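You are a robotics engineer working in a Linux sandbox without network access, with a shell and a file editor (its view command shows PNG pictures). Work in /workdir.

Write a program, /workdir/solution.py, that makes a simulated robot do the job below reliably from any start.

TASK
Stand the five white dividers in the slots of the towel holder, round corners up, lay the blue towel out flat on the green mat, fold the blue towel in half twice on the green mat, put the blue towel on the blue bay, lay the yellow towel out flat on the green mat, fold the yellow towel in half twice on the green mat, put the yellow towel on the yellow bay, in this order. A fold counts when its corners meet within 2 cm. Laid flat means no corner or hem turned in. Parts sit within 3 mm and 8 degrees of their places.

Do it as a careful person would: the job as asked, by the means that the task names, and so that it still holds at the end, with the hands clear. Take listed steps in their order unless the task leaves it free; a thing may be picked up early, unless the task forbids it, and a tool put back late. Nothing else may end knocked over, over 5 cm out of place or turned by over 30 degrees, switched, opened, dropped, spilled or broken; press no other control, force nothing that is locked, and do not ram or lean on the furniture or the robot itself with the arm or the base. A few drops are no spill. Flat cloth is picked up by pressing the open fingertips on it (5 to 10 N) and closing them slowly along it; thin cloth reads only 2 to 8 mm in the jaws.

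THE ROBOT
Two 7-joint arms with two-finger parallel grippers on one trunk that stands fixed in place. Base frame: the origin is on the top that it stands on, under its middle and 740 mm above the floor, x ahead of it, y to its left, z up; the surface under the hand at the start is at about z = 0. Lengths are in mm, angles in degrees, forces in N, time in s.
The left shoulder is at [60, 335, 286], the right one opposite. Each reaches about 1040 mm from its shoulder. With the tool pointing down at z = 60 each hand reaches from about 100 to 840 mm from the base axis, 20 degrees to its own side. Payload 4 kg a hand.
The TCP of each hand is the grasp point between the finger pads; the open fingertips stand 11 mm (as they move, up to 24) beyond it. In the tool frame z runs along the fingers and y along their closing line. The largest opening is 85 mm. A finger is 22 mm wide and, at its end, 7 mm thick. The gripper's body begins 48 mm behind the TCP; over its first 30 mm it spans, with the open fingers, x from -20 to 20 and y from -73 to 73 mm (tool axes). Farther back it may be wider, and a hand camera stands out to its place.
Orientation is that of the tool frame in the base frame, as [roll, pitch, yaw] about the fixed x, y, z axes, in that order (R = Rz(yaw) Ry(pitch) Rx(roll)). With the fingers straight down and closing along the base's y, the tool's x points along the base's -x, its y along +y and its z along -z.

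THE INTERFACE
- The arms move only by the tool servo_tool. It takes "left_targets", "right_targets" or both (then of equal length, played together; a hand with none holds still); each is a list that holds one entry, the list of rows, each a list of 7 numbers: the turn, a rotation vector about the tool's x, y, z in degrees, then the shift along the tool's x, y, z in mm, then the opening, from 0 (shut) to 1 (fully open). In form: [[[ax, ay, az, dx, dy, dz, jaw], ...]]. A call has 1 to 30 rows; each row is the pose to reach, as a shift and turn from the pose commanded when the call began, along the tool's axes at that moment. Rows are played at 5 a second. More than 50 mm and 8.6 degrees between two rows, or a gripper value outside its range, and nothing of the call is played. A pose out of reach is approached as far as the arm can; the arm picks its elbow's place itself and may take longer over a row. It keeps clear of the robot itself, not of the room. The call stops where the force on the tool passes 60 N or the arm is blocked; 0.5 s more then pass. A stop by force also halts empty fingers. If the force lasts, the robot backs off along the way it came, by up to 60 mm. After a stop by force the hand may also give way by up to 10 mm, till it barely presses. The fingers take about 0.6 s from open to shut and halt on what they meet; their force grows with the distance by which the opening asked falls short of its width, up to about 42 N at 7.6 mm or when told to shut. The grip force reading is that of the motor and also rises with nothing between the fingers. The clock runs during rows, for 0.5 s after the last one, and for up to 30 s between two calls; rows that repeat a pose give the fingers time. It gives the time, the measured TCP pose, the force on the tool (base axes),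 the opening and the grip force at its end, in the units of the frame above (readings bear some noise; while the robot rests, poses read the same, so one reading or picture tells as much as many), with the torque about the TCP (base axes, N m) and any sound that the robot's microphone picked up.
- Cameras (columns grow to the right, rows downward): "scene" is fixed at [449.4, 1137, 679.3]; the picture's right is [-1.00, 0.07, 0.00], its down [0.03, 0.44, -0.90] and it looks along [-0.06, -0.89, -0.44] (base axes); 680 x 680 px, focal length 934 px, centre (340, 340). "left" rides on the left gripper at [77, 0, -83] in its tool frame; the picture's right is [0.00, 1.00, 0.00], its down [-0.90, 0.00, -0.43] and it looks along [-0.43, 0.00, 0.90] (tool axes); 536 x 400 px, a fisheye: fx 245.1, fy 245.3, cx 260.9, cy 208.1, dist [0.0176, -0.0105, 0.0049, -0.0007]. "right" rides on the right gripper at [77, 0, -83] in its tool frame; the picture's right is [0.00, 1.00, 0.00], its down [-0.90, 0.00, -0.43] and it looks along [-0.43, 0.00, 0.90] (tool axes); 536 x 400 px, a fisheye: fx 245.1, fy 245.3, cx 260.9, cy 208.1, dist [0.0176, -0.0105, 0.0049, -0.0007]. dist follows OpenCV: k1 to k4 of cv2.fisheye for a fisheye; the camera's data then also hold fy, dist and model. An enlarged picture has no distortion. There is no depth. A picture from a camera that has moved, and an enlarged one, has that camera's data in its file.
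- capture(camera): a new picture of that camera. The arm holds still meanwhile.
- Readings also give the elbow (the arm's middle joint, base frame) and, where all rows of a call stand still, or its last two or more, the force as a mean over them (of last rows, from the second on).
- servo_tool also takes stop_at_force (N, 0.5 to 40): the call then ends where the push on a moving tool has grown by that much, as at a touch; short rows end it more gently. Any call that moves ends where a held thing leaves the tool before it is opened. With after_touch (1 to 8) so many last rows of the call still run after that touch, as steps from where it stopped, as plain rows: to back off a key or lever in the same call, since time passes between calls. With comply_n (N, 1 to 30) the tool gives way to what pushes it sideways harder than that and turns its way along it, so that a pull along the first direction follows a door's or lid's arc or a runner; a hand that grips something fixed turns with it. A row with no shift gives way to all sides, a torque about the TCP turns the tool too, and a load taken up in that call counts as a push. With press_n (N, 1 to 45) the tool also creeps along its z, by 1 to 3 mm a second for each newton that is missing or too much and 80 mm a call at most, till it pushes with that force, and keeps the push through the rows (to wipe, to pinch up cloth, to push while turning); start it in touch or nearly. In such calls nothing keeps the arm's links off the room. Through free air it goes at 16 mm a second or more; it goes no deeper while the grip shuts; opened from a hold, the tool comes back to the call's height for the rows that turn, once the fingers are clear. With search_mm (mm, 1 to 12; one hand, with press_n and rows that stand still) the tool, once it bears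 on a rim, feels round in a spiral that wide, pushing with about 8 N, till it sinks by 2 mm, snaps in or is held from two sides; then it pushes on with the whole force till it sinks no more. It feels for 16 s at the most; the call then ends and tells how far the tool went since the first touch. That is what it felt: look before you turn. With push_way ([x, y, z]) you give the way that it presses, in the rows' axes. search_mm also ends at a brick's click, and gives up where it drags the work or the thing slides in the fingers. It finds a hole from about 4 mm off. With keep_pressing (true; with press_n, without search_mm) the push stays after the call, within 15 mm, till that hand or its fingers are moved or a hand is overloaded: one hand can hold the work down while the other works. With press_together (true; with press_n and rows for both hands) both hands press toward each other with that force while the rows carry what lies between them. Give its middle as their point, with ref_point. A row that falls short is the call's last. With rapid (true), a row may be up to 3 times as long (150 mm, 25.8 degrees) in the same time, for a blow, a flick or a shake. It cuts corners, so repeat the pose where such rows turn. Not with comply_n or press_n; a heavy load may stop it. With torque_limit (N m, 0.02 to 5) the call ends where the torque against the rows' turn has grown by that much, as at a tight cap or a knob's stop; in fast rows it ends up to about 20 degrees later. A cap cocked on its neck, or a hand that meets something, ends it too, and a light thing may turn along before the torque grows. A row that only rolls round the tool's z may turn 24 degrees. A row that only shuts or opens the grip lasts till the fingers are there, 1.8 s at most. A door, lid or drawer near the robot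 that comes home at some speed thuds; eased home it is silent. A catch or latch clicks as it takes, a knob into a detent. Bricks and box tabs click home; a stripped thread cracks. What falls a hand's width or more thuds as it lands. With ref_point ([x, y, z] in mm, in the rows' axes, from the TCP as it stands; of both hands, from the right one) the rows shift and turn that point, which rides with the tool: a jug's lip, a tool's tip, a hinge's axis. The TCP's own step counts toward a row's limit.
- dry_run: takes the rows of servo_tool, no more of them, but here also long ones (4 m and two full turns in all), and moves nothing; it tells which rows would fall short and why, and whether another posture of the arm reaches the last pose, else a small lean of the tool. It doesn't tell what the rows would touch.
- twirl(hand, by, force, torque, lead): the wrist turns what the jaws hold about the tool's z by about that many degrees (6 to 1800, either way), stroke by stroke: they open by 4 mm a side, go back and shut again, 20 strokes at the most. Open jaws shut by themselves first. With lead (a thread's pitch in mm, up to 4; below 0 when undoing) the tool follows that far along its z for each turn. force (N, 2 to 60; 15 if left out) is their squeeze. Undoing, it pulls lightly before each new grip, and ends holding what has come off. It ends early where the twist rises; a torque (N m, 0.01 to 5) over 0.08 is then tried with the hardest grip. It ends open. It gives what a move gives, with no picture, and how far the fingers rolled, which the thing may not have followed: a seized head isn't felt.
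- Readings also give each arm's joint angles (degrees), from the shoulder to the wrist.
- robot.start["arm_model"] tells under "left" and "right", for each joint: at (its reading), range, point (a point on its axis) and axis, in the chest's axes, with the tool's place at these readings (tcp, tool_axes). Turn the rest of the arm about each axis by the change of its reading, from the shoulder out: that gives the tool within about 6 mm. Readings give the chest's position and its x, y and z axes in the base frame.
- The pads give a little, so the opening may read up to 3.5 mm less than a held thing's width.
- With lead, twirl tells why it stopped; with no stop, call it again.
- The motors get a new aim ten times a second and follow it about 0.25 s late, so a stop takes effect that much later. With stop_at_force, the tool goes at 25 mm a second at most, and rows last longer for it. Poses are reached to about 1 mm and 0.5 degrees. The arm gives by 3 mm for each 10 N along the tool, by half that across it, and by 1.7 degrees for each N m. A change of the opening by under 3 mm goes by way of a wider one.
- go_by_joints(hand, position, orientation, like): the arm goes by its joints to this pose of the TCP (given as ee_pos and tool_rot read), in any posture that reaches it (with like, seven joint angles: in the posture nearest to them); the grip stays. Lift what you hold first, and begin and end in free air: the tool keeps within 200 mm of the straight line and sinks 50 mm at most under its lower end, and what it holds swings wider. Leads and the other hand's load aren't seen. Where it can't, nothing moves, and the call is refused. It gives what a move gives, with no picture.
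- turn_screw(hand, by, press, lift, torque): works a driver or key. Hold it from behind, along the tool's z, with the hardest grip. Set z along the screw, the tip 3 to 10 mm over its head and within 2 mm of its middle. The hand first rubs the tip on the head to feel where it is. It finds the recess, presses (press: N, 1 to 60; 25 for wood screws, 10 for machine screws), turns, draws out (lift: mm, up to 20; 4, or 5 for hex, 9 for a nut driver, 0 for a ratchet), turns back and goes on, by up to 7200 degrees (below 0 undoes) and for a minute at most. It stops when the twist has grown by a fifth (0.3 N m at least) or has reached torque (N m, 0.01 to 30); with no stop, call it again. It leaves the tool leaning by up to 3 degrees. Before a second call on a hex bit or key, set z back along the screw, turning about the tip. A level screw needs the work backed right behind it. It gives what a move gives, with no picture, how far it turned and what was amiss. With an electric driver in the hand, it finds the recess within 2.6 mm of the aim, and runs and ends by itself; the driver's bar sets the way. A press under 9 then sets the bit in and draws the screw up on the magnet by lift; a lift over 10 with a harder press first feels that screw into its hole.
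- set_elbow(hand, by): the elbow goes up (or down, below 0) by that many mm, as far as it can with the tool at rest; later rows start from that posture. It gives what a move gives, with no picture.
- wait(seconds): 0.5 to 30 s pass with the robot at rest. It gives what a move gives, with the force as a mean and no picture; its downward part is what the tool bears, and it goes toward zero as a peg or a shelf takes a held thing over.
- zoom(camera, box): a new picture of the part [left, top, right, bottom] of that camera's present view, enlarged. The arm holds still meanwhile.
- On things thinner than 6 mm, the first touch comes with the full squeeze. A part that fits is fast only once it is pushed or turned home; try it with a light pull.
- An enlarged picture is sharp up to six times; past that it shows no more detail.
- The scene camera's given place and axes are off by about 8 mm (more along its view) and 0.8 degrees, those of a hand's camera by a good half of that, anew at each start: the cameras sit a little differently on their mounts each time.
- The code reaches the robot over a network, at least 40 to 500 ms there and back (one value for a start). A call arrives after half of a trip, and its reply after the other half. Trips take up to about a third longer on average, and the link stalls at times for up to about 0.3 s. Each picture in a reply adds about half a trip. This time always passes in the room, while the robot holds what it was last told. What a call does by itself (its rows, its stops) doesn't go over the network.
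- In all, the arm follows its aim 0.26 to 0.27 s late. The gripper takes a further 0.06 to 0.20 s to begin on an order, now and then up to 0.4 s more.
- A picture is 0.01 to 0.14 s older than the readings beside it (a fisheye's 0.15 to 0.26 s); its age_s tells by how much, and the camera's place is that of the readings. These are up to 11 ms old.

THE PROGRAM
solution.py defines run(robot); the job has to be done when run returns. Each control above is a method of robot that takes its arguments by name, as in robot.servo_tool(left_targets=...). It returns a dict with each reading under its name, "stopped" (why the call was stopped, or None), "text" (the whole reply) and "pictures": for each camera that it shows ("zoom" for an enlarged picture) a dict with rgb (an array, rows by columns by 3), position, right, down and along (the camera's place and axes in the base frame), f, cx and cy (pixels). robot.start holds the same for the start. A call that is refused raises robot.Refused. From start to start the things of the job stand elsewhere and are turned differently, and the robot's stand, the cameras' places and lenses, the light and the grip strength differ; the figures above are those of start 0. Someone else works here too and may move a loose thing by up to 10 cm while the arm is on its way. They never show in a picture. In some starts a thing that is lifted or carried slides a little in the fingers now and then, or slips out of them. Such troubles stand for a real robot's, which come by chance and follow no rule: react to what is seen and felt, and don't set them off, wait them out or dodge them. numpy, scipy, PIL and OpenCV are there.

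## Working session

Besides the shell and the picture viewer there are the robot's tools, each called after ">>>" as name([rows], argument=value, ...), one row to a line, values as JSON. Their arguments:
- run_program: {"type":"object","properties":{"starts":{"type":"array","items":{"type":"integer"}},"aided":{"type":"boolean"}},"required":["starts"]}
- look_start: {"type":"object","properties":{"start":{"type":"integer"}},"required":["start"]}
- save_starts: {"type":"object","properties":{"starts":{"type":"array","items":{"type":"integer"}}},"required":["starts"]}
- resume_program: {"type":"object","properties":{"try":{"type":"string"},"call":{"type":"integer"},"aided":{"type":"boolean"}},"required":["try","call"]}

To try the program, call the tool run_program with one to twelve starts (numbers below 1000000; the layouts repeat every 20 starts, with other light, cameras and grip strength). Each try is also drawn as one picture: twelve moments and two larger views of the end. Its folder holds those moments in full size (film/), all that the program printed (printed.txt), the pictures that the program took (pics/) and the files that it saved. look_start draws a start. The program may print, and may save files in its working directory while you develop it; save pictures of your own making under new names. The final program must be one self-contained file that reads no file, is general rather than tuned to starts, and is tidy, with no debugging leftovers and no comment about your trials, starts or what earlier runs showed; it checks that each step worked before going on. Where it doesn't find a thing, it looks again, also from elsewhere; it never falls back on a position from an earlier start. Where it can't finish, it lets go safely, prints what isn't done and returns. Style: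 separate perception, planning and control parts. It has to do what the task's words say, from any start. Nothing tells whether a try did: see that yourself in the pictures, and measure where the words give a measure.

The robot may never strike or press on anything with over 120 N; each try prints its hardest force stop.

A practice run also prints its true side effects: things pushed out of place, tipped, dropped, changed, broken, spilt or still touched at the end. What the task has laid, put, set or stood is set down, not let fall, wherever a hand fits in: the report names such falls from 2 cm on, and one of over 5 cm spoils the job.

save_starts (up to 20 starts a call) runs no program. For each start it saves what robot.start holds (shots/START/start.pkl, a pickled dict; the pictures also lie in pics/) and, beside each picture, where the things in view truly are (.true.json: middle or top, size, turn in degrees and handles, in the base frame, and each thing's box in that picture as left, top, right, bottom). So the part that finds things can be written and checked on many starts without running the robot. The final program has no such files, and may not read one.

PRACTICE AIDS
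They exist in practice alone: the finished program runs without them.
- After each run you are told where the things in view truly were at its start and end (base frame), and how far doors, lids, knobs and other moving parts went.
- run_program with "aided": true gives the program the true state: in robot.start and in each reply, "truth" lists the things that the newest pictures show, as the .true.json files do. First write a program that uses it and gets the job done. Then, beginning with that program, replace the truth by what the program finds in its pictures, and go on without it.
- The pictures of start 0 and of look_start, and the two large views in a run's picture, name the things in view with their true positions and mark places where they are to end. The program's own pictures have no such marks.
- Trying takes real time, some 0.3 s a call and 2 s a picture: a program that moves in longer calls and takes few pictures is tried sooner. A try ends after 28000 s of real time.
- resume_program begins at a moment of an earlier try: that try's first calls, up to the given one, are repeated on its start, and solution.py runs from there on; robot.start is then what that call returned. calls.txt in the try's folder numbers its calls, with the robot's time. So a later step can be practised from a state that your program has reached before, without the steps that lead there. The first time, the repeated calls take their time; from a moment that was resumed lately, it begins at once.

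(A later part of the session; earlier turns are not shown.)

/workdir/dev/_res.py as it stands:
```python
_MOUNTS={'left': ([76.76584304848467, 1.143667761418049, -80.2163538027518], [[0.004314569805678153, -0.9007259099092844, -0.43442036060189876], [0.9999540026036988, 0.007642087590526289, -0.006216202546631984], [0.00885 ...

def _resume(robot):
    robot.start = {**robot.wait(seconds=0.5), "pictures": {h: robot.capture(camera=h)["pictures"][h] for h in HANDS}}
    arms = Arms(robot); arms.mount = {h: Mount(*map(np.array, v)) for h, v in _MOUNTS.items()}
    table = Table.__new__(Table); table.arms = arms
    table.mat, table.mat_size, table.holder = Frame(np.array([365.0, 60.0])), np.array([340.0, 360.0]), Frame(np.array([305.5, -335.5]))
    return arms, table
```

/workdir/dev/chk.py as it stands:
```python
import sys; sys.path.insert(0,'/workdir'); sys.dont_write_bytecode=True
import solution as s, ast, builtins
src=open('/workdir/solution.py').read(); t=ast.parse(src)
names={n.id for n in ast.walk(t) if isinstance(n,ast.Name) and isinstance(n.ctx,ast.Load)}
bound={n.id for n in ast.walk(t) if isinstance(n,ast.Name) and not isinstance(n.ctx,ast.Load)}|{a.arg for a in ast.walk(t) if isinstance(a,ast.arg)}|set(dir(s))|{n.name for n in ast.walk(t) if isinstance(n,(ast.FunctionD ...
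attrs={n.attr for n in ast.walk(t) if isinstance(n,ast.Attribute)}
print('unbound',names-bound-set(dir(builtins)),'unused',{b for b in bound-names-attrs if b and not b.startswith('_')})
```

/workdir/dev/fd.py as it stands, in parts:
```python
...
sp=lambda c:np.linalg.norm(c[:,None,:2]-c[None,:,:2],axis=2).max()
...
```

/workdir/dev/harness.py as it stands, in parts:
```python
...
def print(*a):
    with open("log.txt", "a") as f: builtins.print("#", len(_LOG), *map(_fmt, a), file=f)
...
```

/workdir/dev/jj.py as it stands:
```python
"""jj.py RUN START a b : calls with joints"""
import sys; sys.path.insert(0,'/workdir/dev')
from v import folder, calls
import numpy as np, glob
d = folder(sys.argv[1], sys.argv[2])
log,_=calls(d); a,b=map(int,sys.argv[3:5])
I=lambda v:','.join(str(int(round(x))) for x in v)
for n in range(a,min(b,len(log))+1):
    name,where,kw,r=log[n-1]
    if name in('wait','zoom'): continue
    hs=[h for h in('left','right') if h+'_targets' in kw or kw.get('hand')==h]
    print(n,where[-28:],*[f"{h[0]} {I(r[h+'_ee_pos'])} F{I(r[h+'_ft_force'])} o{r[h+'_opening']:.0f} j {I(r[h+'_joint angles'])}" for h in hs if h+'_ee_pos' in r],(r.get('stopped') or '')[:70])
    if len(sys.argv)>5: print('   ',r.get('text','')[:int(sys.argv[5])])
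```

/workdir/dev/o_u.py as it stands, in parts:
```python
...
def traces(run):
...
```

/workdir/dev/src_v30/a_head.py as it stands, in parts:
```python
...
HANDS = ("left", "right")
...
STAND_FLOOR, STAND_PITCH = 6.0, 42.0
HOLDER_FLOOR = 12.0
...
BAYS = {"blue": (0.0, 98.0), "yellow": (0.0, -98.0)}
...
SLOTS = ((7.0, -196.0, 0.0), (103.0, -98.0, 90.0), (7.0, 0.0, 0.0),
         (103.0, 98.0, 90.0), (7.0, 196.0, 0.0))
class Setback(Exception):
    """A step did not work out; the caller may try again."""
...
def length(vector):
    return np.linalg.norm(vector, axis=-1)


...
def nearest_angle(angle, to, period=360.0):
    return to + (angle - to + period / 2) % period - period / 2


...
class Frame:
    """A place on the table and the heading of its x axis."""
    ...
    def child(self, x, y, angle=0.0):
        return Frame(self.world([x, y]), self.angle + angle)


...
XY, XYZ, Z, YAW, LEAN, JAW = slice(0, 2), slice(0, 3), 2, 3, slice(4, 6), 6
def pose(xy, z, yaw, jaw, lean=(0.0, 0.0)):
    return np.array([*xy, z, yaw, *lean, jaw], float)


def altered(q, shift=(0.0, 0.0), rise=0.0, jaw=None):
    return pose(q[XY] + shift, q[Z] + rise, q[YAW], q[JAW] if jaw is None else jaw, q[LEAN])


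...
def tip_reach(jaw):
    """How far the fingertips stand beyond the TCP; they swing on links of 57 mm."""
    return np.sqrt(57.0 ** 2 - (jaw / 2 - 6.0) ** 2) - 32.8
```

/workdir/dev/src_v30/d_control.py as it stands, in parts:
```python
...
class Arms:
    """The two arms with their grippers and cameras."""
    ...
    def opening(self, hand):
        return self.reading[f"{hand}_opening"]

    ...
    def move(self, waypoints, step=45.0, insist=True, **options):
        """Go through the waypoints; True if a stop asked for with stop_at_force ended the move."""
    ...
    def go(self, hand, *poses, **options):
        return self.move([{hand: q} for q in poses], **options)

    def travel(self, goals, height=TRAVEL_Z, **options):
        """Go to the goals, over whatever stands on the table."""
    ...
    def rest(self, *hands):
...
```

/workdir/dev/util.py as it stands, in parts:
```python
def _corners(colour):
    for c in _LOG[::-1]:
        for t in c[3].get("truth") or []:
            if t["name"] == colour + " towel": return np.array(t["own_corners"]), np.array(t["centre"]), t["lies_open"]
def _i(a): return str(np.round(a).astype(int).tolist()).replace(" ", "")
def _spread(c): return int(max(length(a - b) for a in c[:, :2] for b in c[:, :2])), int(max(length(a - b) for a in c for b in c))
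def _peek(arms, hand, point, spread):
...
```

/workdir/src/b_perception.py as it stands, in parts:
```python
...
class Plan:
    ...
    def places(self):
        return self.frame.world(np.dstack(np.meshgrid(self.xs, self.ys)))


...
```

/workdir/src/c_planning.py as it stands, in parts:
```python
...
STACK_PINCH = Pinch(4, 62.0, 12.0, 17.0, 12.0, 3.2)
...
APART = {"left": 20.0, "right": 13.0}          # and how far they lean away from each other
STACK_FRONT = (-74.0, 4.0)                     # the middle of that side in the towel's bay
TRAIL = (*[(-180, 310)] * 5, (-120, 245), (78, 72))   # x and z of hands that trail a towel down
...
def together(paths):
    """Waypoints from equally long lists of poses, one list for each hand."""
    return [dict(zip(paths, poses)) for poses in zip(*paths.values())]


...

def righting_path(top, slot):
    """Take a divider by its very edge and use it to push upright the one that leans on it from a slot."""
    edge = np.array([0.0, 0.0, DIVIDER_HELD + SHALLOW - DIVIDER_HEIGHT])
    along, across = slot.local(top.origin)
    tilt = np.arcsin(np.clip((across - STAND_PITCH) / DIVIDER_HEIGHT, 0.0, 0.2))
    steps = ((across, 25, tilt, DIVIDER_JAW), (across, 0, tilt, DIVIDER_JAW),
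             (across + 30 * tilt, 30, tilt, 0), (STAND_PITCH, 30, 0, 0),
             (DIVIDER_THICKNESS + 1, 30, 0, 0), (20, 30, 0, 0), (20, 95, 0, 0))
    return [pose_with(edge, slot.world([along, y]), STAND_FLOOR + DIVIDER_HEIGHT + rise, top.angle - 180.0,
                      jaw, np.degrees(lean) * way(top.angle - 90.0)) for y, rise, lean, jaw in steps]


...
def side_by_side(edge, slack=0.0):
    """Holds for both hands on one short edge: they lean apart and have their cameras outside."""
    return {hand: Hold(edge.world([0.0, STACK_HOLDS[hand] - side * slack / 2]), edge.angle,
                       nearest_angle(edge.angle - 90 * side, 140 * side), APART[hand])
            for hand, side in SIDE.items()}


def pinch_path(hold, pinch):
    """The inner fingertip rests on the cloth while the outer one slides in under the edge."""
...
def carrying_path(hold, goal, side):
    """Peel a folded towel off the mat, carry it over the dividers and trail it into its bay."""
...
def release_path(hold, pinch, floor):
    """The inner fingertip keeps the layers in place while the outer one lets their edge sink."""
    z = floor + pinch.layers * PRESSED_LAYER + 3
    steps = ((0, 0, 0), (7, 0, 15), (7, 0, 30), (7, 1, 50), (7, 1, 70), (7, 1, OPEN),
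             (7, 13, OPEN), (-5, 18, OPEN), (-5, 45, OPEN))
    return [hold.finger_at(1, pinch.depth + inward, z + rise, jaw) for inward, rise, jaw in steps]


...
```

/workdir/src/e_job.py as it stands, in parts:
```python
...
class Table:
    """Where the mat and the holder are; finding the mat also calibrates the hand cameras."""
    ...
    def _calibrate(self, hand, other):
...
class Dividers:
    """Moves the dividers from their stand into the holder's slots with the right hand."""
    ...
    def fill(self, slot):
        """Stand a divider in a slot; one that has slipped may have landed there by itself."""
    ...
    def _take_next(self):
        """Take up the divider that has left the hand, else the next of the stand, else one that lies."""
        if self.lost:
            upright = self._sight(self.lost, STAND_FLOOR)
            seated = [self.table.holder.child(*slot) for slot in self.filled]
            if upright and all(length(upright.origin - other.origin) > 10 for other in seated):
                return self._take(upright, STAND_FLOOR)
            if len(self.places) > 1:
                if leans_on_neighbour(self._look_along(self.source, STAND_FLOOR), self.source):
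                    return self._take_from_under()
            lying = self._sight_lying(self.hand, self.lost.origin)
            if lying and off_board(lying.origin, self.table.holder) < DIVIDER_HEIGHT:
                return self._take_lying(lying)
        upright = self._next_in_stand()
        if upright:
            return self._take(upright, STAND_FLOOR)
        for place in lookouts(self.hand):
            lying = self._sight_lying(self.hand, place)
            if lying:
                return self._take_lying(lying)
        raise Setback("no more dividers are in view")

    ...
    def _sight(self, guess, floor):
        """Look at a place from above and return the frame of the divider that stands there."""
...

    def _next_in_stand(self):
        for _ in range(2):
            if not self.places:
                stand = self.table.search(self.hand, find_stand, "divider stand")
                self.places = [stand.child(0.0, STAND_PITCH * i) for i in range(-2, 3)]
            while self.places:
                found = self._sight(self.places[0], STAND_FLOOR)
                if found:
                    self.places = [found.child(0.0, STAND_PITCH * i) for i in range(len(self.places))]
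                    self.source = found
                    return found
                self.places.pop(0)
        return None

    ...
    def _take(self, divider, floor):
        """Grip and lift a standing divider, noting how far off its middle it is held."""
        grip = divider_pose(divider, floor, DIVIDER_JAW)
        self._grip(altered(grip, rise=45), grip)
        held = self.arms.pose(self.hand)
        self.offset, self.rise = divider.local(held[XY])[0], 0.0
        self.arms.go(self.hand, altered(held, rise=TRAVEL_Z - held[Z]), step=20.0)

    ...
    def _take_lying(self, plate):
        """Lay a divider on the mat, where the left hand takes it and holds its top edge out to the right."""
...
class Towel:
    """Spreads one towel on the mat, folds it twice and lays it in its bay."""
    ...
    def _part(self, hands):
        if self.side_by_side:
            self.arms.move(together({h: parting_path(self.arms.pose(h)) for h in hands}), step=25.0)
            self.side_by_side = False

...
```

View /workdir/pics/sheet.jpg

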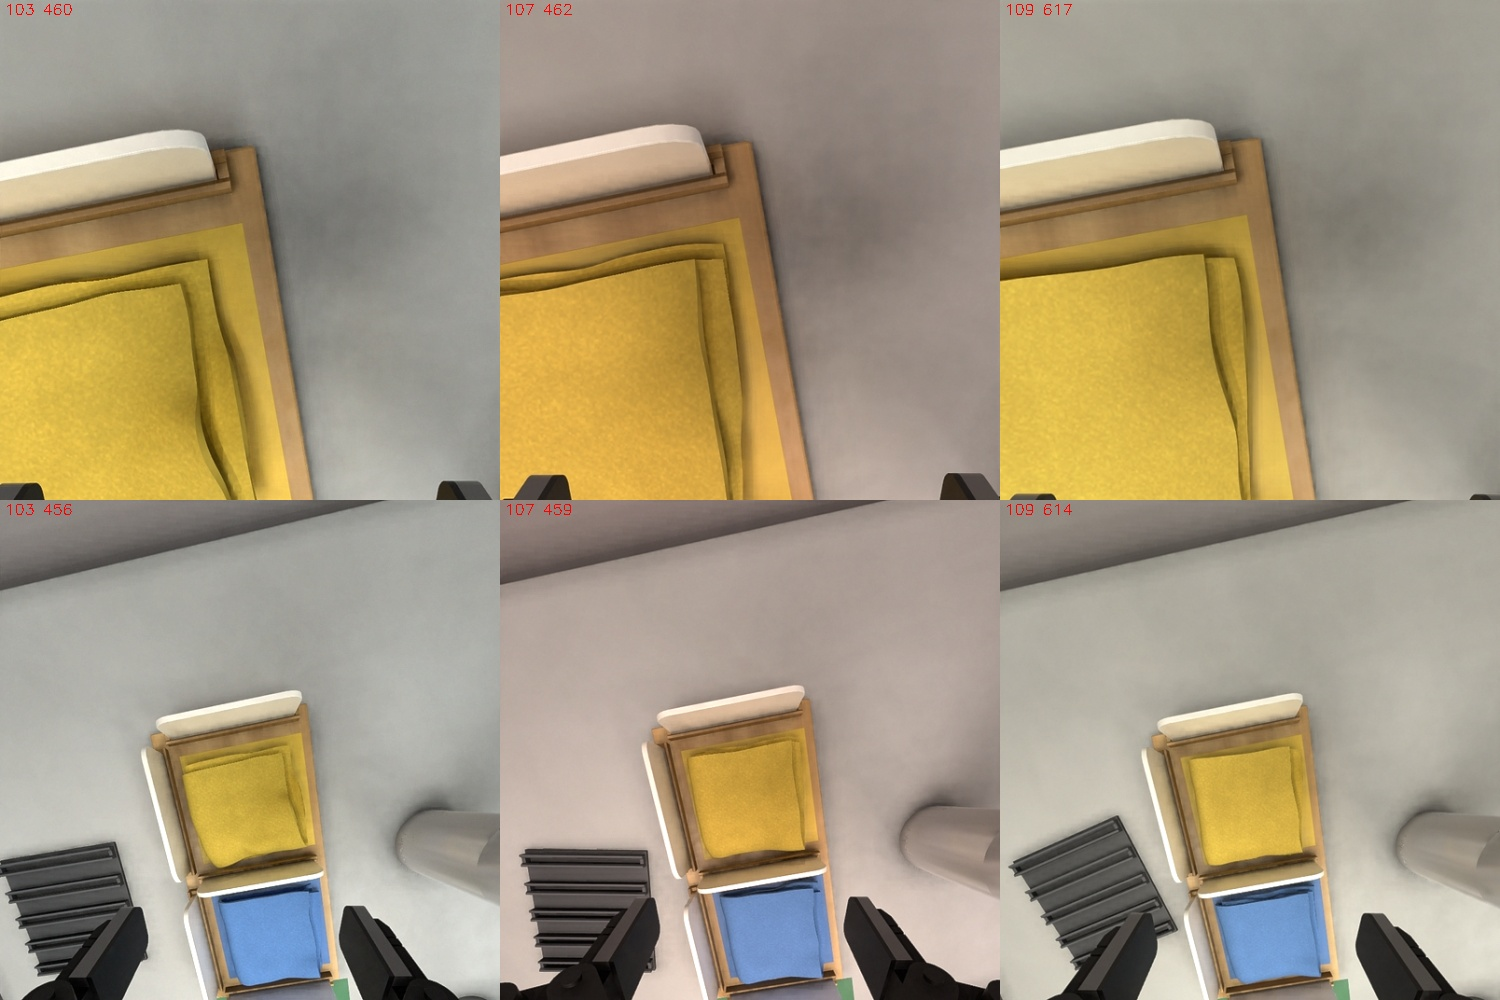

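```bash
cd /workdir; python3 - <<'E'
import sys; sys.path.insert(0,'/workdir/dev')
import fd, numpy as np, o_u
I=o_u.I
rows=[]
for run in ('095','096','097','098'):
  for T,S,H in o_u.traces(run):
    e=S['end']; o=[H[k]['right_opening'] for k in('pinch','air','laid')]; l=H['pinch']['left_opening']
    far=np.linalg.norm(e[1:,:2]-e[0,:2],axis=1).max()
    rows.append((o[2],f"{run[1:]} {T['id']} o {o[0]} {o[1]} {o[2]} L{l:.0f} | l1 {far:.0f} ({I((e[0]-e[1:3].mean(0))[:2])}) air {I(S['air'][0]-H['air']['right_ee_pos'])} mat {fd.sp(T['turned']):.0f} z{T['bay_mid'][2]:.0f}",far))
rows.sort()
for k,r in enumerate(rows):
    if k<26 or r[2]>19.5: print(k,r[1])
print(len(rows))
E
```

```text
0 97 68y o 10.4 9.4 9.4 L10 | l1 25 (16,4) air -12,-29,-24 mat 26 z24
1 97 69b o 11.0 10.0 10.0 L13 | l1 31 (9,18) air -25,-28,-71 mat 15 z26
2 97 70b o 12.5 10.5 10.5 L14 | l1 21 (10,14) air -7,-27,-15 mat 17 z24
3 97 75y o 12.3 10.6 10.6 L15 | l1 16 (12,6) air -16,-25,-26 mat 12 z24
4 97 66y o 12.7 11.3 11.3 L14 | l1 13 (7,6) air 2,-33,-17 mat 15 z23
5 97 67b o 13.6 11.4 11.4 L12 | l1 25 (15,2) air -8,-26,-28 mat 28 z24
6 97 71b o 14.7 11.6 11.6 L15 | l1 14 (10,5) air -6,-23,-18 mat 12 z25
7 98 82y o 13.9 11.8 11.8 L15 | l1 12 (10,2) air -15,-31,-23 mat 20 z24
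8 98 82b o 15.7 12.0 12.0 L14 | l1 41 (40,-2) air -3,-25,-12 mat 16 z23
9 97 73y o 15.2 12.3 12.1 L16 | l1 23 (15,16) air -5,-26,-15 mat 13 z24
10 98 83y o 14.0 12.1 12.1 L14 | l1 12 (6,-4) air -14,-21,-30 mat 18 z24
11 97 69y o 14.9 12.2 12.2 L15 | l1 13 (10,-4) air -28,-31,-26 mat 16 z23
12 98 85b o 14.9 12.4 12.2 L17 | l1 30 (30,4) air -15,-26,-23 mat 12 z23
13 97 67b o 15.1 12.7 12.4 L17 | l1 22 (4,10) air -2,-27,-19 mat 18 z24
14 97 69b o 14.4 12.4 12.4 L14 | l1 12 (8,-1) air -13,-23,-28 mat 15 z25
15 97 70y o 14.3 12.4 12.4 L14 | l1 11 (10,4) air -9,-32,-28 mat 13 z24
16 97 75b o 14.1 12.6 12.4 L14 | l1 27 (12,-16) air -18,-42,-24 mat 22 z24
17 98 84b o 14.5 12.4 12.4 L14 | l1 14 (11,-2) air -14,-32,-27 mat 10 z23
18 98 84y o 15.7 12.4 12.4 L15 | l1 18 (16,0) air -2,-32,-9 mat 16 z27
19 98 84y o 14.6 12.6 12.6 L14 | l1 15 (12,2) air -18,-33,-27 mat 11 z23
20 97 66b o 14.4 13.2 12.7 L14 | l1 10 (6,0) air -16,-34,-26 mat 5 z24
21 97 72b o 17.0 12.7 12.7 L17 | l1 9 (8,0) air -20,-32,-28 mat 15 z23
22 97 76b o 15.6 12.7 12.7 L16 | l1 12 (11,0) air -26,-29,-28 mat 14 z24
23 97 77y o 16.1 12.8 12.8 L16 | l1 9 (5,2) air -3,-34,-18 mat 17 z23
24 98 82b o 14.0 12.8 12.8 L14 | l1 14 (10,2) air -9,-32,-26 mat 11 z24
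25 97 77y o 17.0 13.1 13.1 L17 | l1 11 (8,6) air -10,-30,-28 mat 14 z24
34 97 71y o 16.0 13.8 13.8 L15 | l1 30 (11,8) air -17,-25,-30 mat 13 z24
39 98 91y o 16.0 13.9 14.1 L16 | l1 26 (26,3) air -2,-17,-18 mat 13 z24
49 98 91b o 15.1 15.1 15.1 L13 | l1 26 (20,-1) air -2,-11,-15 mat 18 z25
50
```

```bash
cd /workdir; tail -26 runs/099_start103/calls.txt | tr '\n' ';'; echo; sed -n 55,70p runs/099_start111/calls.txt | tr '\n' ';'; echo; cat dev/mk_res.py; cat dev/util.py | head -60; cat dev/build.py; sed -n 1,80p dev/harness.py
```

```text
379 879.3 s go_by_joints;380 884.5 s servo_tool;381 885.7 s wait;382 885.9 s zoom;383 891.2 s servo_tool;384 897.0 s servo_tool;385 898.8 s servo_tool;386 903.7 s servo_tool;387 910.8 s servo_tool;388 913.5 s servo_tool;389 917.7 s servo_tool;390 924.5 s servo_tool;391 925.5 s servo_tool;392 928.7 s servo_tool;393 933.7 s servo_tool;394 936.4 s go_by_joints;395 938.6 s go_by_joints;396 941.5 s servo_tool;397 947.2 s servo_tool;398 949.9 s servo_tool;399 951.1 s wait;400 951.3 s zoom;401 953.5 s servo_tool;402 954.7 s wait;403 954.9 s zoom;404 960.1 s servo_tool;
55 94.8 s wait;56 95.1 s zoom;57 96.5 s servo_tool;58 99.2 s servo_tool;59 100.6 s servo_tool;60 102.5 s servo_tool;61 104.5 s servo_tool;62 107.4 s servo_tool;63 109.1 s servo_tool;64 110.7 s servo_tool;65 112.1 s wait;66 112.4 s zoom;67 114.0 s servo_tool;68 115.4 s wait;69 115.7 s zoom;70 119.4 s servo_tool;
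"""mk_res.py RUN START -> dev/_res.py : scaffold for resumed experiments"""
import sys; sys.path.insert(0,'/workdir/dev')
from off import *
r=Run(sys.argv[1],sys.argv[2])
m={h:(v.place.tolist(),v.axes.tolist()) for h,v in r.arms.mount.items()}
open('/workdir/dev/_res.py','w').write(f"_MOUNTS={m!r}\n"+'''
def _resume(robot):
    robot.start = {**robot.wait(seconds=0.5), "pictures": {h: robot.capture(camera=h)["pictures"][h] for h in HANDS}}
    arms = Arms(robot); arms.mount = {h: Mount(*map(np.array, v)) for h, v in _MOUNTS.items()}
    table = Table.__new__(Table); table.arms = arms
    table.mat, table.mat_size, table.holder = Frame(np.array([365.0, 60.0])), np.array([340.0, 360.0]), Frame(np.array([305.5, -335.5]))
    return arms, table
''')
def _corners(colour):
    for c in _LOG[::-1]:
        for t in c[3].get("truth") or []:
            if t["name"] == colour + " towel": return np.array(t["own_corners"]), np.array(t["centre"]), t["lies_open"]
def _i(a): return str(np.round(a).astype(int).tolist()).replace(" ", "")
def _spread(c): return int(max(length(a - b) for a in c[:, :2] for b in c[:, :2])), int(max(length(a - b) for a in c for b in c))
def _peek(arms, hand, point, spread):
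    arms.reading = arms.robot.wait(seconds=0.5)
    q, lens, mount = arms.pose(hand), arms.lens[hand], arms.mount[hand]
    d = unit(np.asarray(point) - q[XYZ] - tool_axes(q) @ mount.place) @ (tool_axes(q) @ mount.axes)
    off = np.arctan2(length(d[:2]), d[2])
    middle = [lens["cx"], lens["cy"]] + lens["f"] * off * unit(d[:2])
    size = np.array([536, 400]); half = min(lens["f"] * np.radians(spread), 200)
    middle = np.clip(middle, half, size - half)
    arms.robot.zoom(camera=hand, box=[int(round(e)) for e in (*(middle - half), *(middle + half))])
def _side(arms, hand, point, yaw, spread=22, z=75, back=70):
    arms.travel({hand: pose(np.array(point[:2]) - back * way(yaw), z, yaw, OPEN, 38 * way(yaw))}, height=130.0)
    _peek(arms, hand, point, spread)
def _rel(colour, turned=False):
    c, m, _ = _corners(colour); d = c - c[1]
    if turned: d = np.c_[-d[:, 1], d[:, 0], d[:, 2]] if STACK_WAY == 90 else d * [-1, -1, 1]
    return _i(d[[0, 3, 2]]), _spread(c), "z1", int(c[1, 2])
def _set(var): globals().update({k: Pinch(*v) if k.endswith("PINCH") else v for k, v in var.items()})
def _far(arms, y, spread=32, x=505):
    arms.travel({"left": pose([x + 55, y], 28, 180, OPEN, 20 * way(180))}, height=100.0)
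    _peek(arms, "left", [x, y, 10], spread)
"""build.py final | build.py '<variants dict>' [extra file]"""
import sys, glob, pickle
src = "".join(open(f).read() for f in sorted(glob.glob('/workdir/src/[a-e]_*.py')))
if sys.argv[1] != 'final':
    S = {}
    for i in range(20):
        s = pickle.load(open(f'/workdir/shots/{i}/start.pkl', 'rb')); S[i] = list(s['left_ee_pos']) + list(s['right_ee_pos'])
    src += open('/workdir/dev/harness.py').read() + f"\n_STARTS = {S!r}\n_VARIANTS = {sys.argv[1]}\n"
    for f in sys.argv[2:]: src += open(f).read()
compile(src, 'solution.py', 'exec')
open('/workdir/solution.py', 'w').write(src)


# ======================= development harness (not part of the final program) ====================
import builtins, pickle, sys, time, traceback
np.set_printoptions(precision=1, suppress=True, linewidth=250, legacy="1.25")
_LOG = []
def _fmt(a):
    if isinstance(a, (float, np.floating)): return "%.1f" % a
    if isinstance(a, (list, tuple, np.ndarray)): return "[" + " ".join(_fmt(v) for v in a) + "]"
    if hasattr(a, "__dataclass_fields__"): return _fmt([getattr(a, k) for k in a.__dataclass_fields__])
    return str(a)
def print(*a):
    with open("log.txt", "a") as f: builtins.print("#", len(_LOG), *map(_fmt, a), file=f)
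class _Robot:
    def __init__(self, robot):
        self._r = robot; self.start = robot.start; self.Refused = robot.Refused; self.hook = self.fake = None
    def __getattr__(self, name):
        def call(**kw):
            st = [f.name for f in traceback.extract_stack()[:-1] if f.filename == traceback.extract_stack()[-1].filename]
            where = "/".join(n for n in st if n not in ("run", "move", "go", "_run", "<lambda>"))
            if self.hook: kw = self.hook(self._r, name, kw, where) or kw
            r = getattr(self._r, name)(**kw)
            if self.fake: r, self.fake = {**r, "stopped": self.fake}, None
            keep = {k: v for k, v in r.items() if k not in ("pictures", "text")}
            keep["pictures"] = {c: {k: v for k, v in p.items() if k != "rgb"} for c, p in r.get("pictures", {}).items()}
            extra = [l for l in r["text"].split("\n") if not l.startswith(("left_", "right_", "chest", "clock", "left joints", "right joints", "hardest", "stops so")) and "as much as was asked" not in l and "times;" not in l and l != "taken"]
            _LOG.append((name, where, kw, keep))
            if extra: print("NOTE", where, extra)
            return r
        return call
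_real_run = run
def run(robot):
    t0 = time.time()
    key = min(_STARTS, key=lambda k: np.linalg.norm(np.subtract(_STARTS[k], robot.start["left_ee_pos"] + robot.start["right_ee_pos"])))
    var = {**_VARIANTS.get("all", {}), **_VARIANTS.get(key, {})}
    print("variant", key, var); globals().update({k: Pinch(*v) if k.endswith('PINCH') else v for k, v in var.items()})
    wrapped = _Robot(robot)
    if var.get("DROPS"): _dropper(wrapped, var["DROPS"])
    try:
        globals().get("_custom_run", _real_run)(wrapped)
    except Exception:
        print("CRASH", traceback.format_exc())
    finally:
        print("real", time.time() - t0)
        pickle.dump((_LOG, {k: v for k, v in robot.start.items()}), open("calls.pk", "wb"))
```

```bash
cd /workdir; cat > dev/x_probe.py <<'E'

def _resume(robot):
    robot.start = {**robot.start, "pictures": {h: robot.capture(camera=h)["pictures"][h] for h in HANDS}}
    arms = Arms(robot)
    table = Table.__new__(Table); table.arms = arms
    table.mat, table.mat_size, table.holder = Frame(np.array([365.0, 60.0])), np.array([340.0, 360.0]), Frame(np.array([305.0, -335.3]))
    return arms, table
def _say(arms, tag, col):
    c, m, _ = _corners(col); print(tag, arms.opening("right"), arms.opening("left"), _i(c - arms.pose("right")[XYZ]), _i(c), _spread(c)[0], _i(arms.reading["right_ft_force"]))
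def _probe(arms, col, yaw, spots):
    c = _corners(col)[0]; top = c[c[:, 2].argmax(), :2]; out = []
    for spot in spots:
        low = pose(top + spot, HOLDER_FLOOR + 25 + tip_reach(0.0), yaw, 0.0)
        arms.travel({"right": altered(low, rise=20)}, height=130.0 if not out else 60.0)
        arms.go("right", low, step=10.0)
        arms.go("right", *[low] * 10, press_n=4.0)
        out.append((arms.pose("right")[Z] - tip_reach(0.0) - HOLDER_FLOOR, arms.reading["right_ft_force"][2]))
    print("probe", col, out, _i(_corners(col)[0]))
def _custom_run(robot):
    arms, table = _resume(robot); col = "yellow"; self = Towel(arms, table, col)
    print("start", arms.opening("right"), arms.opening("left"))
    arms.jaw = {h: 0.0 for h in HANDS}
    _say(arms, "pinch", col)
    now = {h: arms.pose(h) for h in HANDS}
    edge = Frame(np.zeros(2), nearest_angle(now["left"][YAW] + 90, 0.0))
    edge.origin = np.mean([now[h][XY] - pinch_path(side_by_side(edge)[h], STACK_PINCH)[-1][XY] for h in HANDS], axis=0)
    print("edge", edge)
    _peek(arms, "right", _corners(col)[0].mean(axis=0), 30)
    front = table.holder.child(*BAYS[col]).child(*STACK_FRONT); self.side_by_side = True
    holds, goals = side_by_side(edge, slack=4.0), side_by_side(front, slack=4.0)
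    path = together({h: carrying_path(holds[h], goals[h], 146.0) for h in HANDS})
    arms.move(path[:3], step=20.0); _say(arms, "up", col)
    _peek(arms, "right", _corners(col)[0].mean(axis=0), 30)
    arms.move(path[3:5], step=20.0); _say(arms, "air", col)
    arms.move(path[5:], step=9.0); _say(arms, "laid", col)
    _peek(arms, "right", _corners(col)[0].mean(axis=0), 30)
    arms.move(together({h: release_path(goals[h], STACK_PINCH, HOLDER_FLOOR) for h in HANDS}), step=4.0); _say(arms, "rel", col)
    self._part(HANDS); arms.rest("left")
    yaw = goals["right"].yaw
    for c in ("yellow", "blue"): _probe(arms, c, yaw, [(8, 10), (15, 45), (15, 70), (60, 60)])
E
python3 dev/build.py '{}' dev/util.py dev/x_probe.py
```

```text
(no output)
```

>>> resume_program(try="099_start103", call=386, aided=true)

```text
start 103: the program ran to its end; ended at 989 s after 41 calls; force stops 0; side effects: towel blue is still touched; picture: runs/100_start103/film.png
truly, at the start (base frame, mm): white divider middle [599.0, -400.0, 44.0], turned -1.0 degrees; white divider middle [600.0, -358.0, 44.0], turned -1.0 degrees; white divider middle [600.0, -316.0, 44.0], turned -1.0 degrees; white divider middle [601.0, -274.0, 44.0], turned -1.0 degrees; white divider middle [602.0, -232.0, 44.0], turned -1.0 degrees; blue towel middle [281.0, 348.0, 23.0], its own corners [[221.0, 386.0, 3.0], [297.0, 330.0, 4.0], [364.0, 234.0, 12.0], [226.0, 411.0, 38.0]], 27% lying open; green mat top [365.0, 60.0, 0.0], turned -90.0 degrees; blue bay top [305.0, -237.0, 12.0], turned -90.0 degrees; yellow towel middle [481.0, 348.0, 23.0], its own corners [[421.0, 386.0, 3.0], [497.0, 330.0, 4.0], [566.0, 236.0, 12.0], [426.0, 409.0, 37.0]], 27% lying open; yellow bay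 top [305.0, -433.0, 12.0], turned -90.0 degrees; divider stand middle [600.0, -316.0, 9.0], turned -1.0 degrees; wooden towel holder middle [315.0, -335.0, 13.0], turned -90.0 degrees
truly, at the end (base frame, mm): white divider middle [311.0, -530.0, 50.0], turned 0.0 degrees; white divider middle [408.0, -432.0, 50.0], turned 90.0 degrees; white divider middle [310.0, -335.0, 50.0], turned 0.0 degrees; white divider middle [408.0, -237.0, 50.0], turned 90.0 degrees; white divider middle [312.0, -140.0, 50.0], turned 0.0 degrees; blue towel middle [301.0, -233.0, 24.0], its own corners [[236.0, -302.0, 15.0], [241.0, -297.0, 21.0], [227.0, -292.0, 25.0], [245.0, -299.0, 33.0]], 27% lying open; green mat top [365.0, 60.0, 0.0], turned -90.0 degrees; blue bay top [305.0, -238.0, 12.0], turned -90.0 degrees; yellow towel middle [311.0, -424.0, 25.0], its own corners [[251.0, -455.0, 15.0], [259.0, -489.0, 31.0], [244.0, -498.0, 20.0], [247.0, -494.0, 15.0]], 28% lying open; yellow bay top [305.0, -433.0, 12.0], turned -90.0 degrees; wooden towel holder middle [315.0, -335.0, 13.0], turned -90.0 degrees; divider stand middle [600.0, -316.0, 9.0], turned -1.0 degrees
```

```bash
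cd /workdir; d=$(ls -d runs/* | tail -1); echo $d; cat $d/log.txt | cut -c1-260
```

```text
runs/100_start103
# 0 variant 1 {}
# 2 start 15.3 15.3
# 2 pinch 15.3 15.3 [[-5,-24,-26],[-1,-15,17],[-17,-27,0],[-16,-26,-15]] [[356,-42,7],[360,-33,50],[344,-45,33],[345,-44,18]] 20 [-3,0,12]
# 2 edge [[315.3 11.0] -1.9]
# 5 up 12.8 9.9 [[-83,39,-86],[2,-14,16],[-16,-26,6],[-16,-26,-10]] [[341,18,142],[426,-35,244],[408,-47,234],[408,-47,218]] 100 [0,2,0]
# 8 air 12.8 9.9 [[-83,37,-93],[2,-15,15],[-15,-27,6],[-15,-27,-10]] [[282,-421,68],[367,-473,176],[350,-485,167],[350,-485,151]] 99 [0,3,0]
# 9 laid 12.8 9.9 [[-44,6,-50],[3,-14,16],[-15,-26,7],[-15,-26,-9]] [[248,-453,15],[295,-473,81],[277,-485,72],[277,-485,56]] 51 [0,2,-1]
# 13 rel 85.0 85.4 [[5,2,-69],[9,-28,-51],[-1,-40,-64],[1,-36,-69]] [[252,-455,15],[256,-485,33],[246,-497,20],[248,-493,15]] 42 [1,1,-1]
# 29 probe yellow [[13.9 1.5] [16.2 2.2] [17.3 2.4] [15.2 2.5]] [[252,-455,15],[259,-489,30],[244,-498,20],[247,-494,15]]
# 41 probe blue [[15.2 2.8] [16.2 1.8] [16.0 3.1] [15.8 1.6]] [[236,-302,15],[241,-297,21],[227,-292,25],[245,-299,33]]
# 41 real 292.2
```

```bash
cd /workdir; python3 dev/v.py pics 100:103:peek 420 3; python3 - <<'E'
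import sys; sys.path.insert(0,'/workdir/dev')
import fd, numpy as np, o_u
rows=[]
for run in ('097','098'):
  for T,S,H in o_u.traces(run):
    rows.append((H['laid']['left_opening'],H['pinch']['left_opening'],H['laid']['right_opening'],int(fd.sp(T['turned'])),int(fd.sp(S['end']))))
print(sorted(rows)[:22])
E
```

```text
3 tiles
[(8.4, 10.3, 9.4, 26, 25), (8.4, 12.8, 10.0, 15, 31), (9.7, 13.9, 10.5, 17, 24), (10.9, 11.6, 11.4, 27, 24), (11.1, 13.0, 15.1, 18, 25), (11.6, 14.0, 12.4, 12, 15), (11.8, 14.9, 13.5, 23, 15), (12.0, 14.2, 12.4, 15, 23), (12.4, 13.9, 12.6, 11, 15), (12.4, 15.2, 12.2, 16, 12), (12.4, 17.0, 13.7, 12, 11), (12.5, 13.9, 11.3, 15, 13), (12.7, 14.1, 13.3, 13, 18), (12.7, 14.2, 12.0, 15, 41), (12.7, 14.8, 14.6, 16, 15), (12.8, 15.1, 11.6, 12, 13), (12.9, 14.1, 12.4, 10, 15), (13.0, 14.5, 12.1, 17, 18), (13.2, 16.2, 14.6, 25, 15), (13.4, 14.3, 13.6, 7, 15), (13.4, 14.9, 10.6, 12, 17), (13.5, 14.5, 12.8, 11, 14)]
```

View /workdir/pics/sheet.jpg

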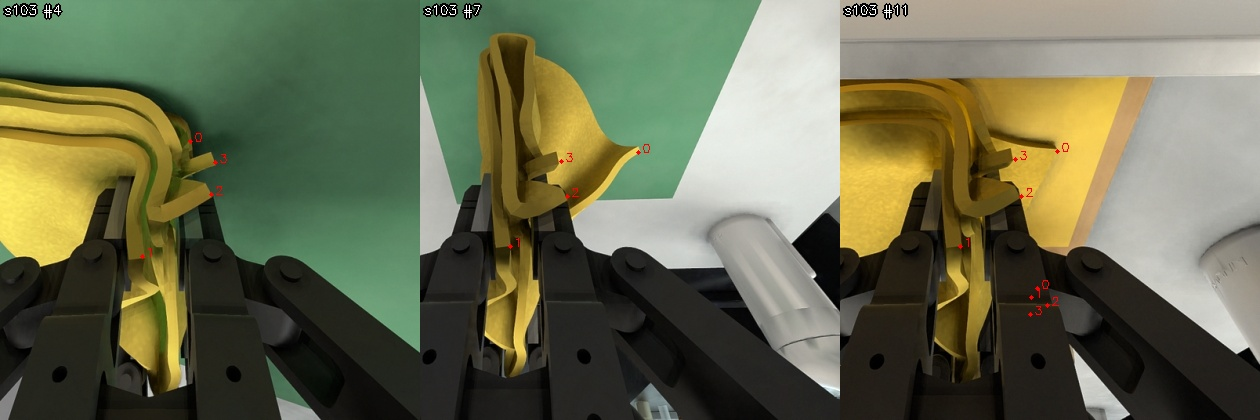

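```bash
cd /workdir; python3 - <<'E'
import sys; sys.path.insert(0,'dev'); from ed import *
sub(J,'''        arms.move(path[5:], step=9.0)
''','''        arms.move(path[5:], step=9.0)
        held = min(map(arms.opening, HANDS))
''')
sub(J,'''        self._part(HANDS)
        arms.rest("left")
        at_corners''','''        self._part(HANDS)
        if held < STACK_CARRIED:
            raise Setback("a layer dropped out of the jaws, starting over")
        arms.rest("left")
        at_corners''')
sub(C,'''STACK_FRONT = (-74.0, 4.0) ''','''STACK_CARRIED = 11.2                           # the least opening that carries all four layers
STACK_FRONT = (-74.0, 4.0) ''')
sub(C,'''# the middle of that side in the towel's bay''','''# the middle of the open side in the towel's bay''')
sub(J,'''            upright = self._sight(self.lost, STAND_FLOOR)
            seated = [self.table.holder.child(*slot) for slot in self.filled]
            if upright and all(length(upright.origin - other.origin) > 10 for other in seated):
                return self._take(upright, STAND_FLOOR)
''','''            upright = self._sight_stray([self.lost])
            if upright:
                return self._take(upright, STAND_FLOOR)
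''')
sub(J,'''                return self._take_lying(lying)
        upright = self._next_in_stand()
''','''                return self._take_lying(lying)
            upright = None if lying else self._sight_stray(way_back(self.lost, self.source), self.places[1:])
            if upright:
                return self._take(upright, STAND_FLOOR)
        upright = self._next_in_stand()
''')
sub(J,'''    def _next_in_stand(self):
''','''    def _sight_stray(self, guesses, others=()):
        """The first divider that stands at one of these places and is none of those accounted for."""
        known = [*others, *(self.table.holder.child(*slot) for slot in self.filled)]
        for guess in guesses:
            found = self._sight(guess, STAND_FLOOR)
            if found and all(length(found.origin - other.origin) > 10 for other in known):
                return found
        return None

    def _next_in_stand(self):
''')
sub(C,'''def righting_path(top, slot):
''','''def way_back(end, start):
    """Places along the way that a hand came; it stops some way beyond where it lost a thing."""
    shares = np.linspace(0.0, 1.0, int(length(start.origin - end.origin) / 35) + 2)[1:]
    return [Frame(end.origin + share * (start.origin - end.origin),
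                  end.angle + share * (start.angle - end.angle)) for share in shares]


def righting_path(top, slot):
''')
E
cat > dev/x_stray.py <<'E'

def _custom_run(robot):
    robot.start = {**robot.start, "pictures": {h: robot.capture(camera=h)["pictures"][h] for h in HANDS}}
    arms = Arms(robot); here = arms.pose("right"); lost = Frame(here[XY], here[YAW] + 180); print(lost)
    table = Table.__new__(Table); table.arms = arms
    table.mat, table.mat_size, table.holder = Frame(np.array([365.0, 60.0])), np.array([340.0, 360.0]), Frame(np.array([305.0, -335.0]))
    arms.rest("right"); table._calibrate("right", "left")
    d = Dividers(arms, table); d.lost = lost; d.source = Frame(np.array([594.0, -413.0]), 6.0)
    d.places = [d.source.child(0.0, STAND_PITCH * i) for i in range(5)]
    d.fill(SLOTS[0]); print("filled", d.filled)
    arms.rest(*HANDS)
E
python3 dev/build.py '{}' dev/util.py dev/x_stray.py
```

```text
(no output)
```

>>> resume_program(try="099_start111", call=63, aided=true)

```text
start 111: the program ran to its end; ended at 230 s after 76 calls; force stops 0; side effects: none; picture: runs/101_start111/film.png
truly, at the start (base frame, mm): white divider middle [594.0, -413.0, 44.0], turned 6.0 degrees; white divider middle [589.0, -371.0, 44.0], turned 6.0 degrees; white divider middle [585.0, -329.0, 44.0], turned 6.0 degrees; white divider middle [580.0, -288.0, 44.0], turned 6.0 degrees; white divider middle [576.0, -246.0, 44.0], turned 6.0 degrees; blue towel middle [281.0, 348.0, 23.0], its own corners [[221.0, 386.0, 3.0], [297.0, 330.0, 4.0], [364.0, 234.0, 12.0], [226.0, 411.0, 38.0]], 27% lying open; green mat top [365.0, 60.0, 0.0], turned -90.0 degrees; blue bay top [305.0, -237.0, 12.0], turned -90.0 degrees; yellow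 towel middle [481.0, 348.0, 23.0], its own corners [[421.0, 386.0, 3.0], [497.0, 330.0, 4.0], [566.0, 236.0, 12.0], [426.0, 409.0, 37.0]], 27% lying open; yellow bay top [305.0, -433.0, 12.0], turned -90.0 degrees; divider stand middle [585.0, -329.0, 9.0], turned 6.0 degrees; wooden towel holder middle [315.0, -335.0, 13.0], turned -90.0 degrees
truly, at the end (base frame, mm): white divider middle [311.0, -530.0, 50.0], turned 0.0 degrees; white divider middle [589.0, -371.0, 44.0], turned 6.0 degrees; white divider middle [585.0, -329.0, 44.0], turned 6.0 degrees; white divider middle [580.0, -288.0, 44.0], turned 6.0 degrees; white divider middle [576.0, -246.0, 44.0], turned 6.0 degrees; blue towel middle [281.0, 348.0, 23.0], its own corners [[221.0, 386.0, 3.0], [297.0, 330.0, 4.0], [364.0, 234.0, 12.0], [226.0, 411.0, 38.0]], 27% lying open; green mat top [365.0, 60.0, 0.0], turned -90.0 degrees; blue bay top [305.0, -238.0, 12.0], turned -90.0 degrees; yellow towel middle [481.0, 348.0, 23.0], its own corners [[421.0, 386.0, 3.0], [497.0, 330.0, 4.0], [566.0, 236.0, 12.0], [426.0, 409.0, 37.0]], 27% lying open; yellow bay top [305.0, -433.0, 12.0], turned -90.0 degrees; divider stand middle [585.0, -329.0, 9.0], turned 6.0 degrees; wooden towel holder middle [315.0, -335.0, 13.0], turned -90.0 degrees
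```

```bash
cd /workdir; d=$(ls -d runs/* | tail -1); echo $d; cat $d/log.txt | cut -c1-200; python3 dev/jj.py 101 111 22 200 | cut -d' ' -f1-6 | head -70
```

```text
runs/101_start111
# 0 variant 9 {}
# 2 [[344.2 -520.3] 0.9]
# 75 filled [[7.0 -196.0 0.0]]
# 76 real 79.4
22 m_run/_calibrate/rest/travel r 459,-386,273 F1,1,0 o85
23 run/_calibrate/rest/_untwist r 460,-385,270 F-1,0,0 o85
24 ay/_sight/_look_along/travel r 346,-521,150 F0,0,0 o26
27 take_next/_look_along/travel r 600,-410,149 F0,1,-1 o26
30 sight_lying/look_from/travel r 288,-518,336 F0,0,0 o85
33 ay/_sight/_look_along/travel r 382,-505,146 F0,0,0 o27
36 ay/_sight/_look_along/travel r 409,-495,151 F0,-1,0 o27
39 ay/_sight/_look_along/travel r 383,-481,150 F0,0,0 o27
42 ay/_sight/_look_along/travel r 441,-480,150 F1,0,0 o27
45 ay/_sight/_look_along/travel r 451,-477,150 F0,0,-1 o27
48 ay/_sight/_look_along/travel r 486,-474,151 F0,0,0 o27
51 /fill/_take_next/_take/_grip r 486,-473,124 F0,-1,0 o27
52 /fill/_take_next/_take/_grip r 486,-472,77 F0,0,0 o27
53 take_next/_take/_grip/settle r 484,-473,78 F0,0,0 o27
54 take_next/_take/_grip/settle r 485,-474,78 F-1,0,0 o27
55 /fill/_take_next/_take/_grip r 486,-474,78 F0,0,1 o6
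56 om_run/fill/_take_next/_take r 483,-474,191 F1,0,-1 o6
57 l/_insert/_carry_over/travel r 312,-530,190 F0,-1,-2 o6
60 stom_run/fill/_insert/_lower r 312,-531,111 F0,0,-2 o6
61 n/fill/_insert/_lower/settle r 313,-532,114 F-1,1,0 o6
62 n/fill/_insert/_lower/settle r 313,-530,114 F0,0,-1 o6
63 stom_run/fill/_insert/_lower r 312,-531,90 F0,2,0 o6
64 fill/_insert/_lower/_feel_in r 316,-531,115 F0,0,-1 o6
65 fill/_insert/_lower/_feel_in r 314,-530,97 F-1,1,1 o6
66 fill/_insert/_lower/_feel_in r 315,-531,99 F0,1,-1 o6
67 fill/_insert/_lower/_feel_in r 316,-531,99 F0,1,-1 o6
68 fill/_insert/_lower/_feel_in r 309,-531,88 F0,0,0 o6
69 n/fill/_insert/_open/squeeze r 309,-532,88 F0,0,0 o26
70 /_in_slot/_look_along/travel r 313,-531,156 F1,0,-1 o26
73 _custom_run/fill/_press_on r 312,-532,128 F0,0,0 o0
74 _custom_run/fill/_press_on r 311,-530,111 F0,0,2 o0
75 _custom_run/fill/_press_on r 311,-531,140 F0,0,0 o26
76 _custom_run/rest/travel r 461,-384,268 F-1,-1,0 o85
```

```bash
cd /workdir; python3 dev/build.py final; python3 dev/chk.py; awk 'length>110' solution.py; python3 -c "import solution"; cp solution.py dev/final_v2.py; cp -r src dev/src_v31; diff dev/final_v1.py solution.py | head -70
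```

```text
unbound set() unused set()
665c665,666
< STACK_FRONT = (-74.0, 4.0)                     # the middle of that side in the towel's bay
---
> STACK_CARRIED = 11.2                           # the least opening that carries all four layers
> STACK_FRONT = (-74.0, 4.0)                     # the middle of the open side in the towel's bay
738a740,746
> def way_back(end, start):
>     """Places along the way that a hand came; it stops some way beyond where it lost a thing."""
>     shares = np.linspace(0.0, 1.0, int(length(start.origin - end.origin) / 35) + 2)[1:]
>     return [Frame(end.origin + share * (start.origin - end.origin),
>                   end.angle + share * (start.angle - end.angle)) for share in shares]
> 
> 
1147,1149c1155,1156
<             upright = self._sight(self.lost, STAND_FLOOR)
<             seated = [self.table.holder.child(*slot) for slot in self.filled]
<             if upright and all(length(upright.origin - other.origin) > 10 for other in seated):
---
>             upright = self._sight_stray([self.lost])
>             if upright:
1156a1164,1166
>             upright = None if lying else self._sight_stray(way_back(self.lost, self.source), self.places[1:])
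>             if upright:
>                 return self._take(upright, STAND_FLOOR)
1182a1193,1201
>     def _sight_stray(self, guesses, others=()):
>         """The first divider that stands at one of these places and is none of those accounted for."""
>         known = [*others, *(self.table.holder.child(*slot) for slot in self.filled)]
>         for guess in guesses:
>             found = self._sight(guess, STAND_FLOOR)
>             if found and all(length(found.origin - other.origin) > 10 for other in known):
>                 return found
>         return None
> 
1688a1708
>         held = min(map(arms.opening, HANDS))
1690a1711,1712
>         if held < STACK_CARRIED:
>             raise Setback("a layer dropped out of the jaws, starting over")
```

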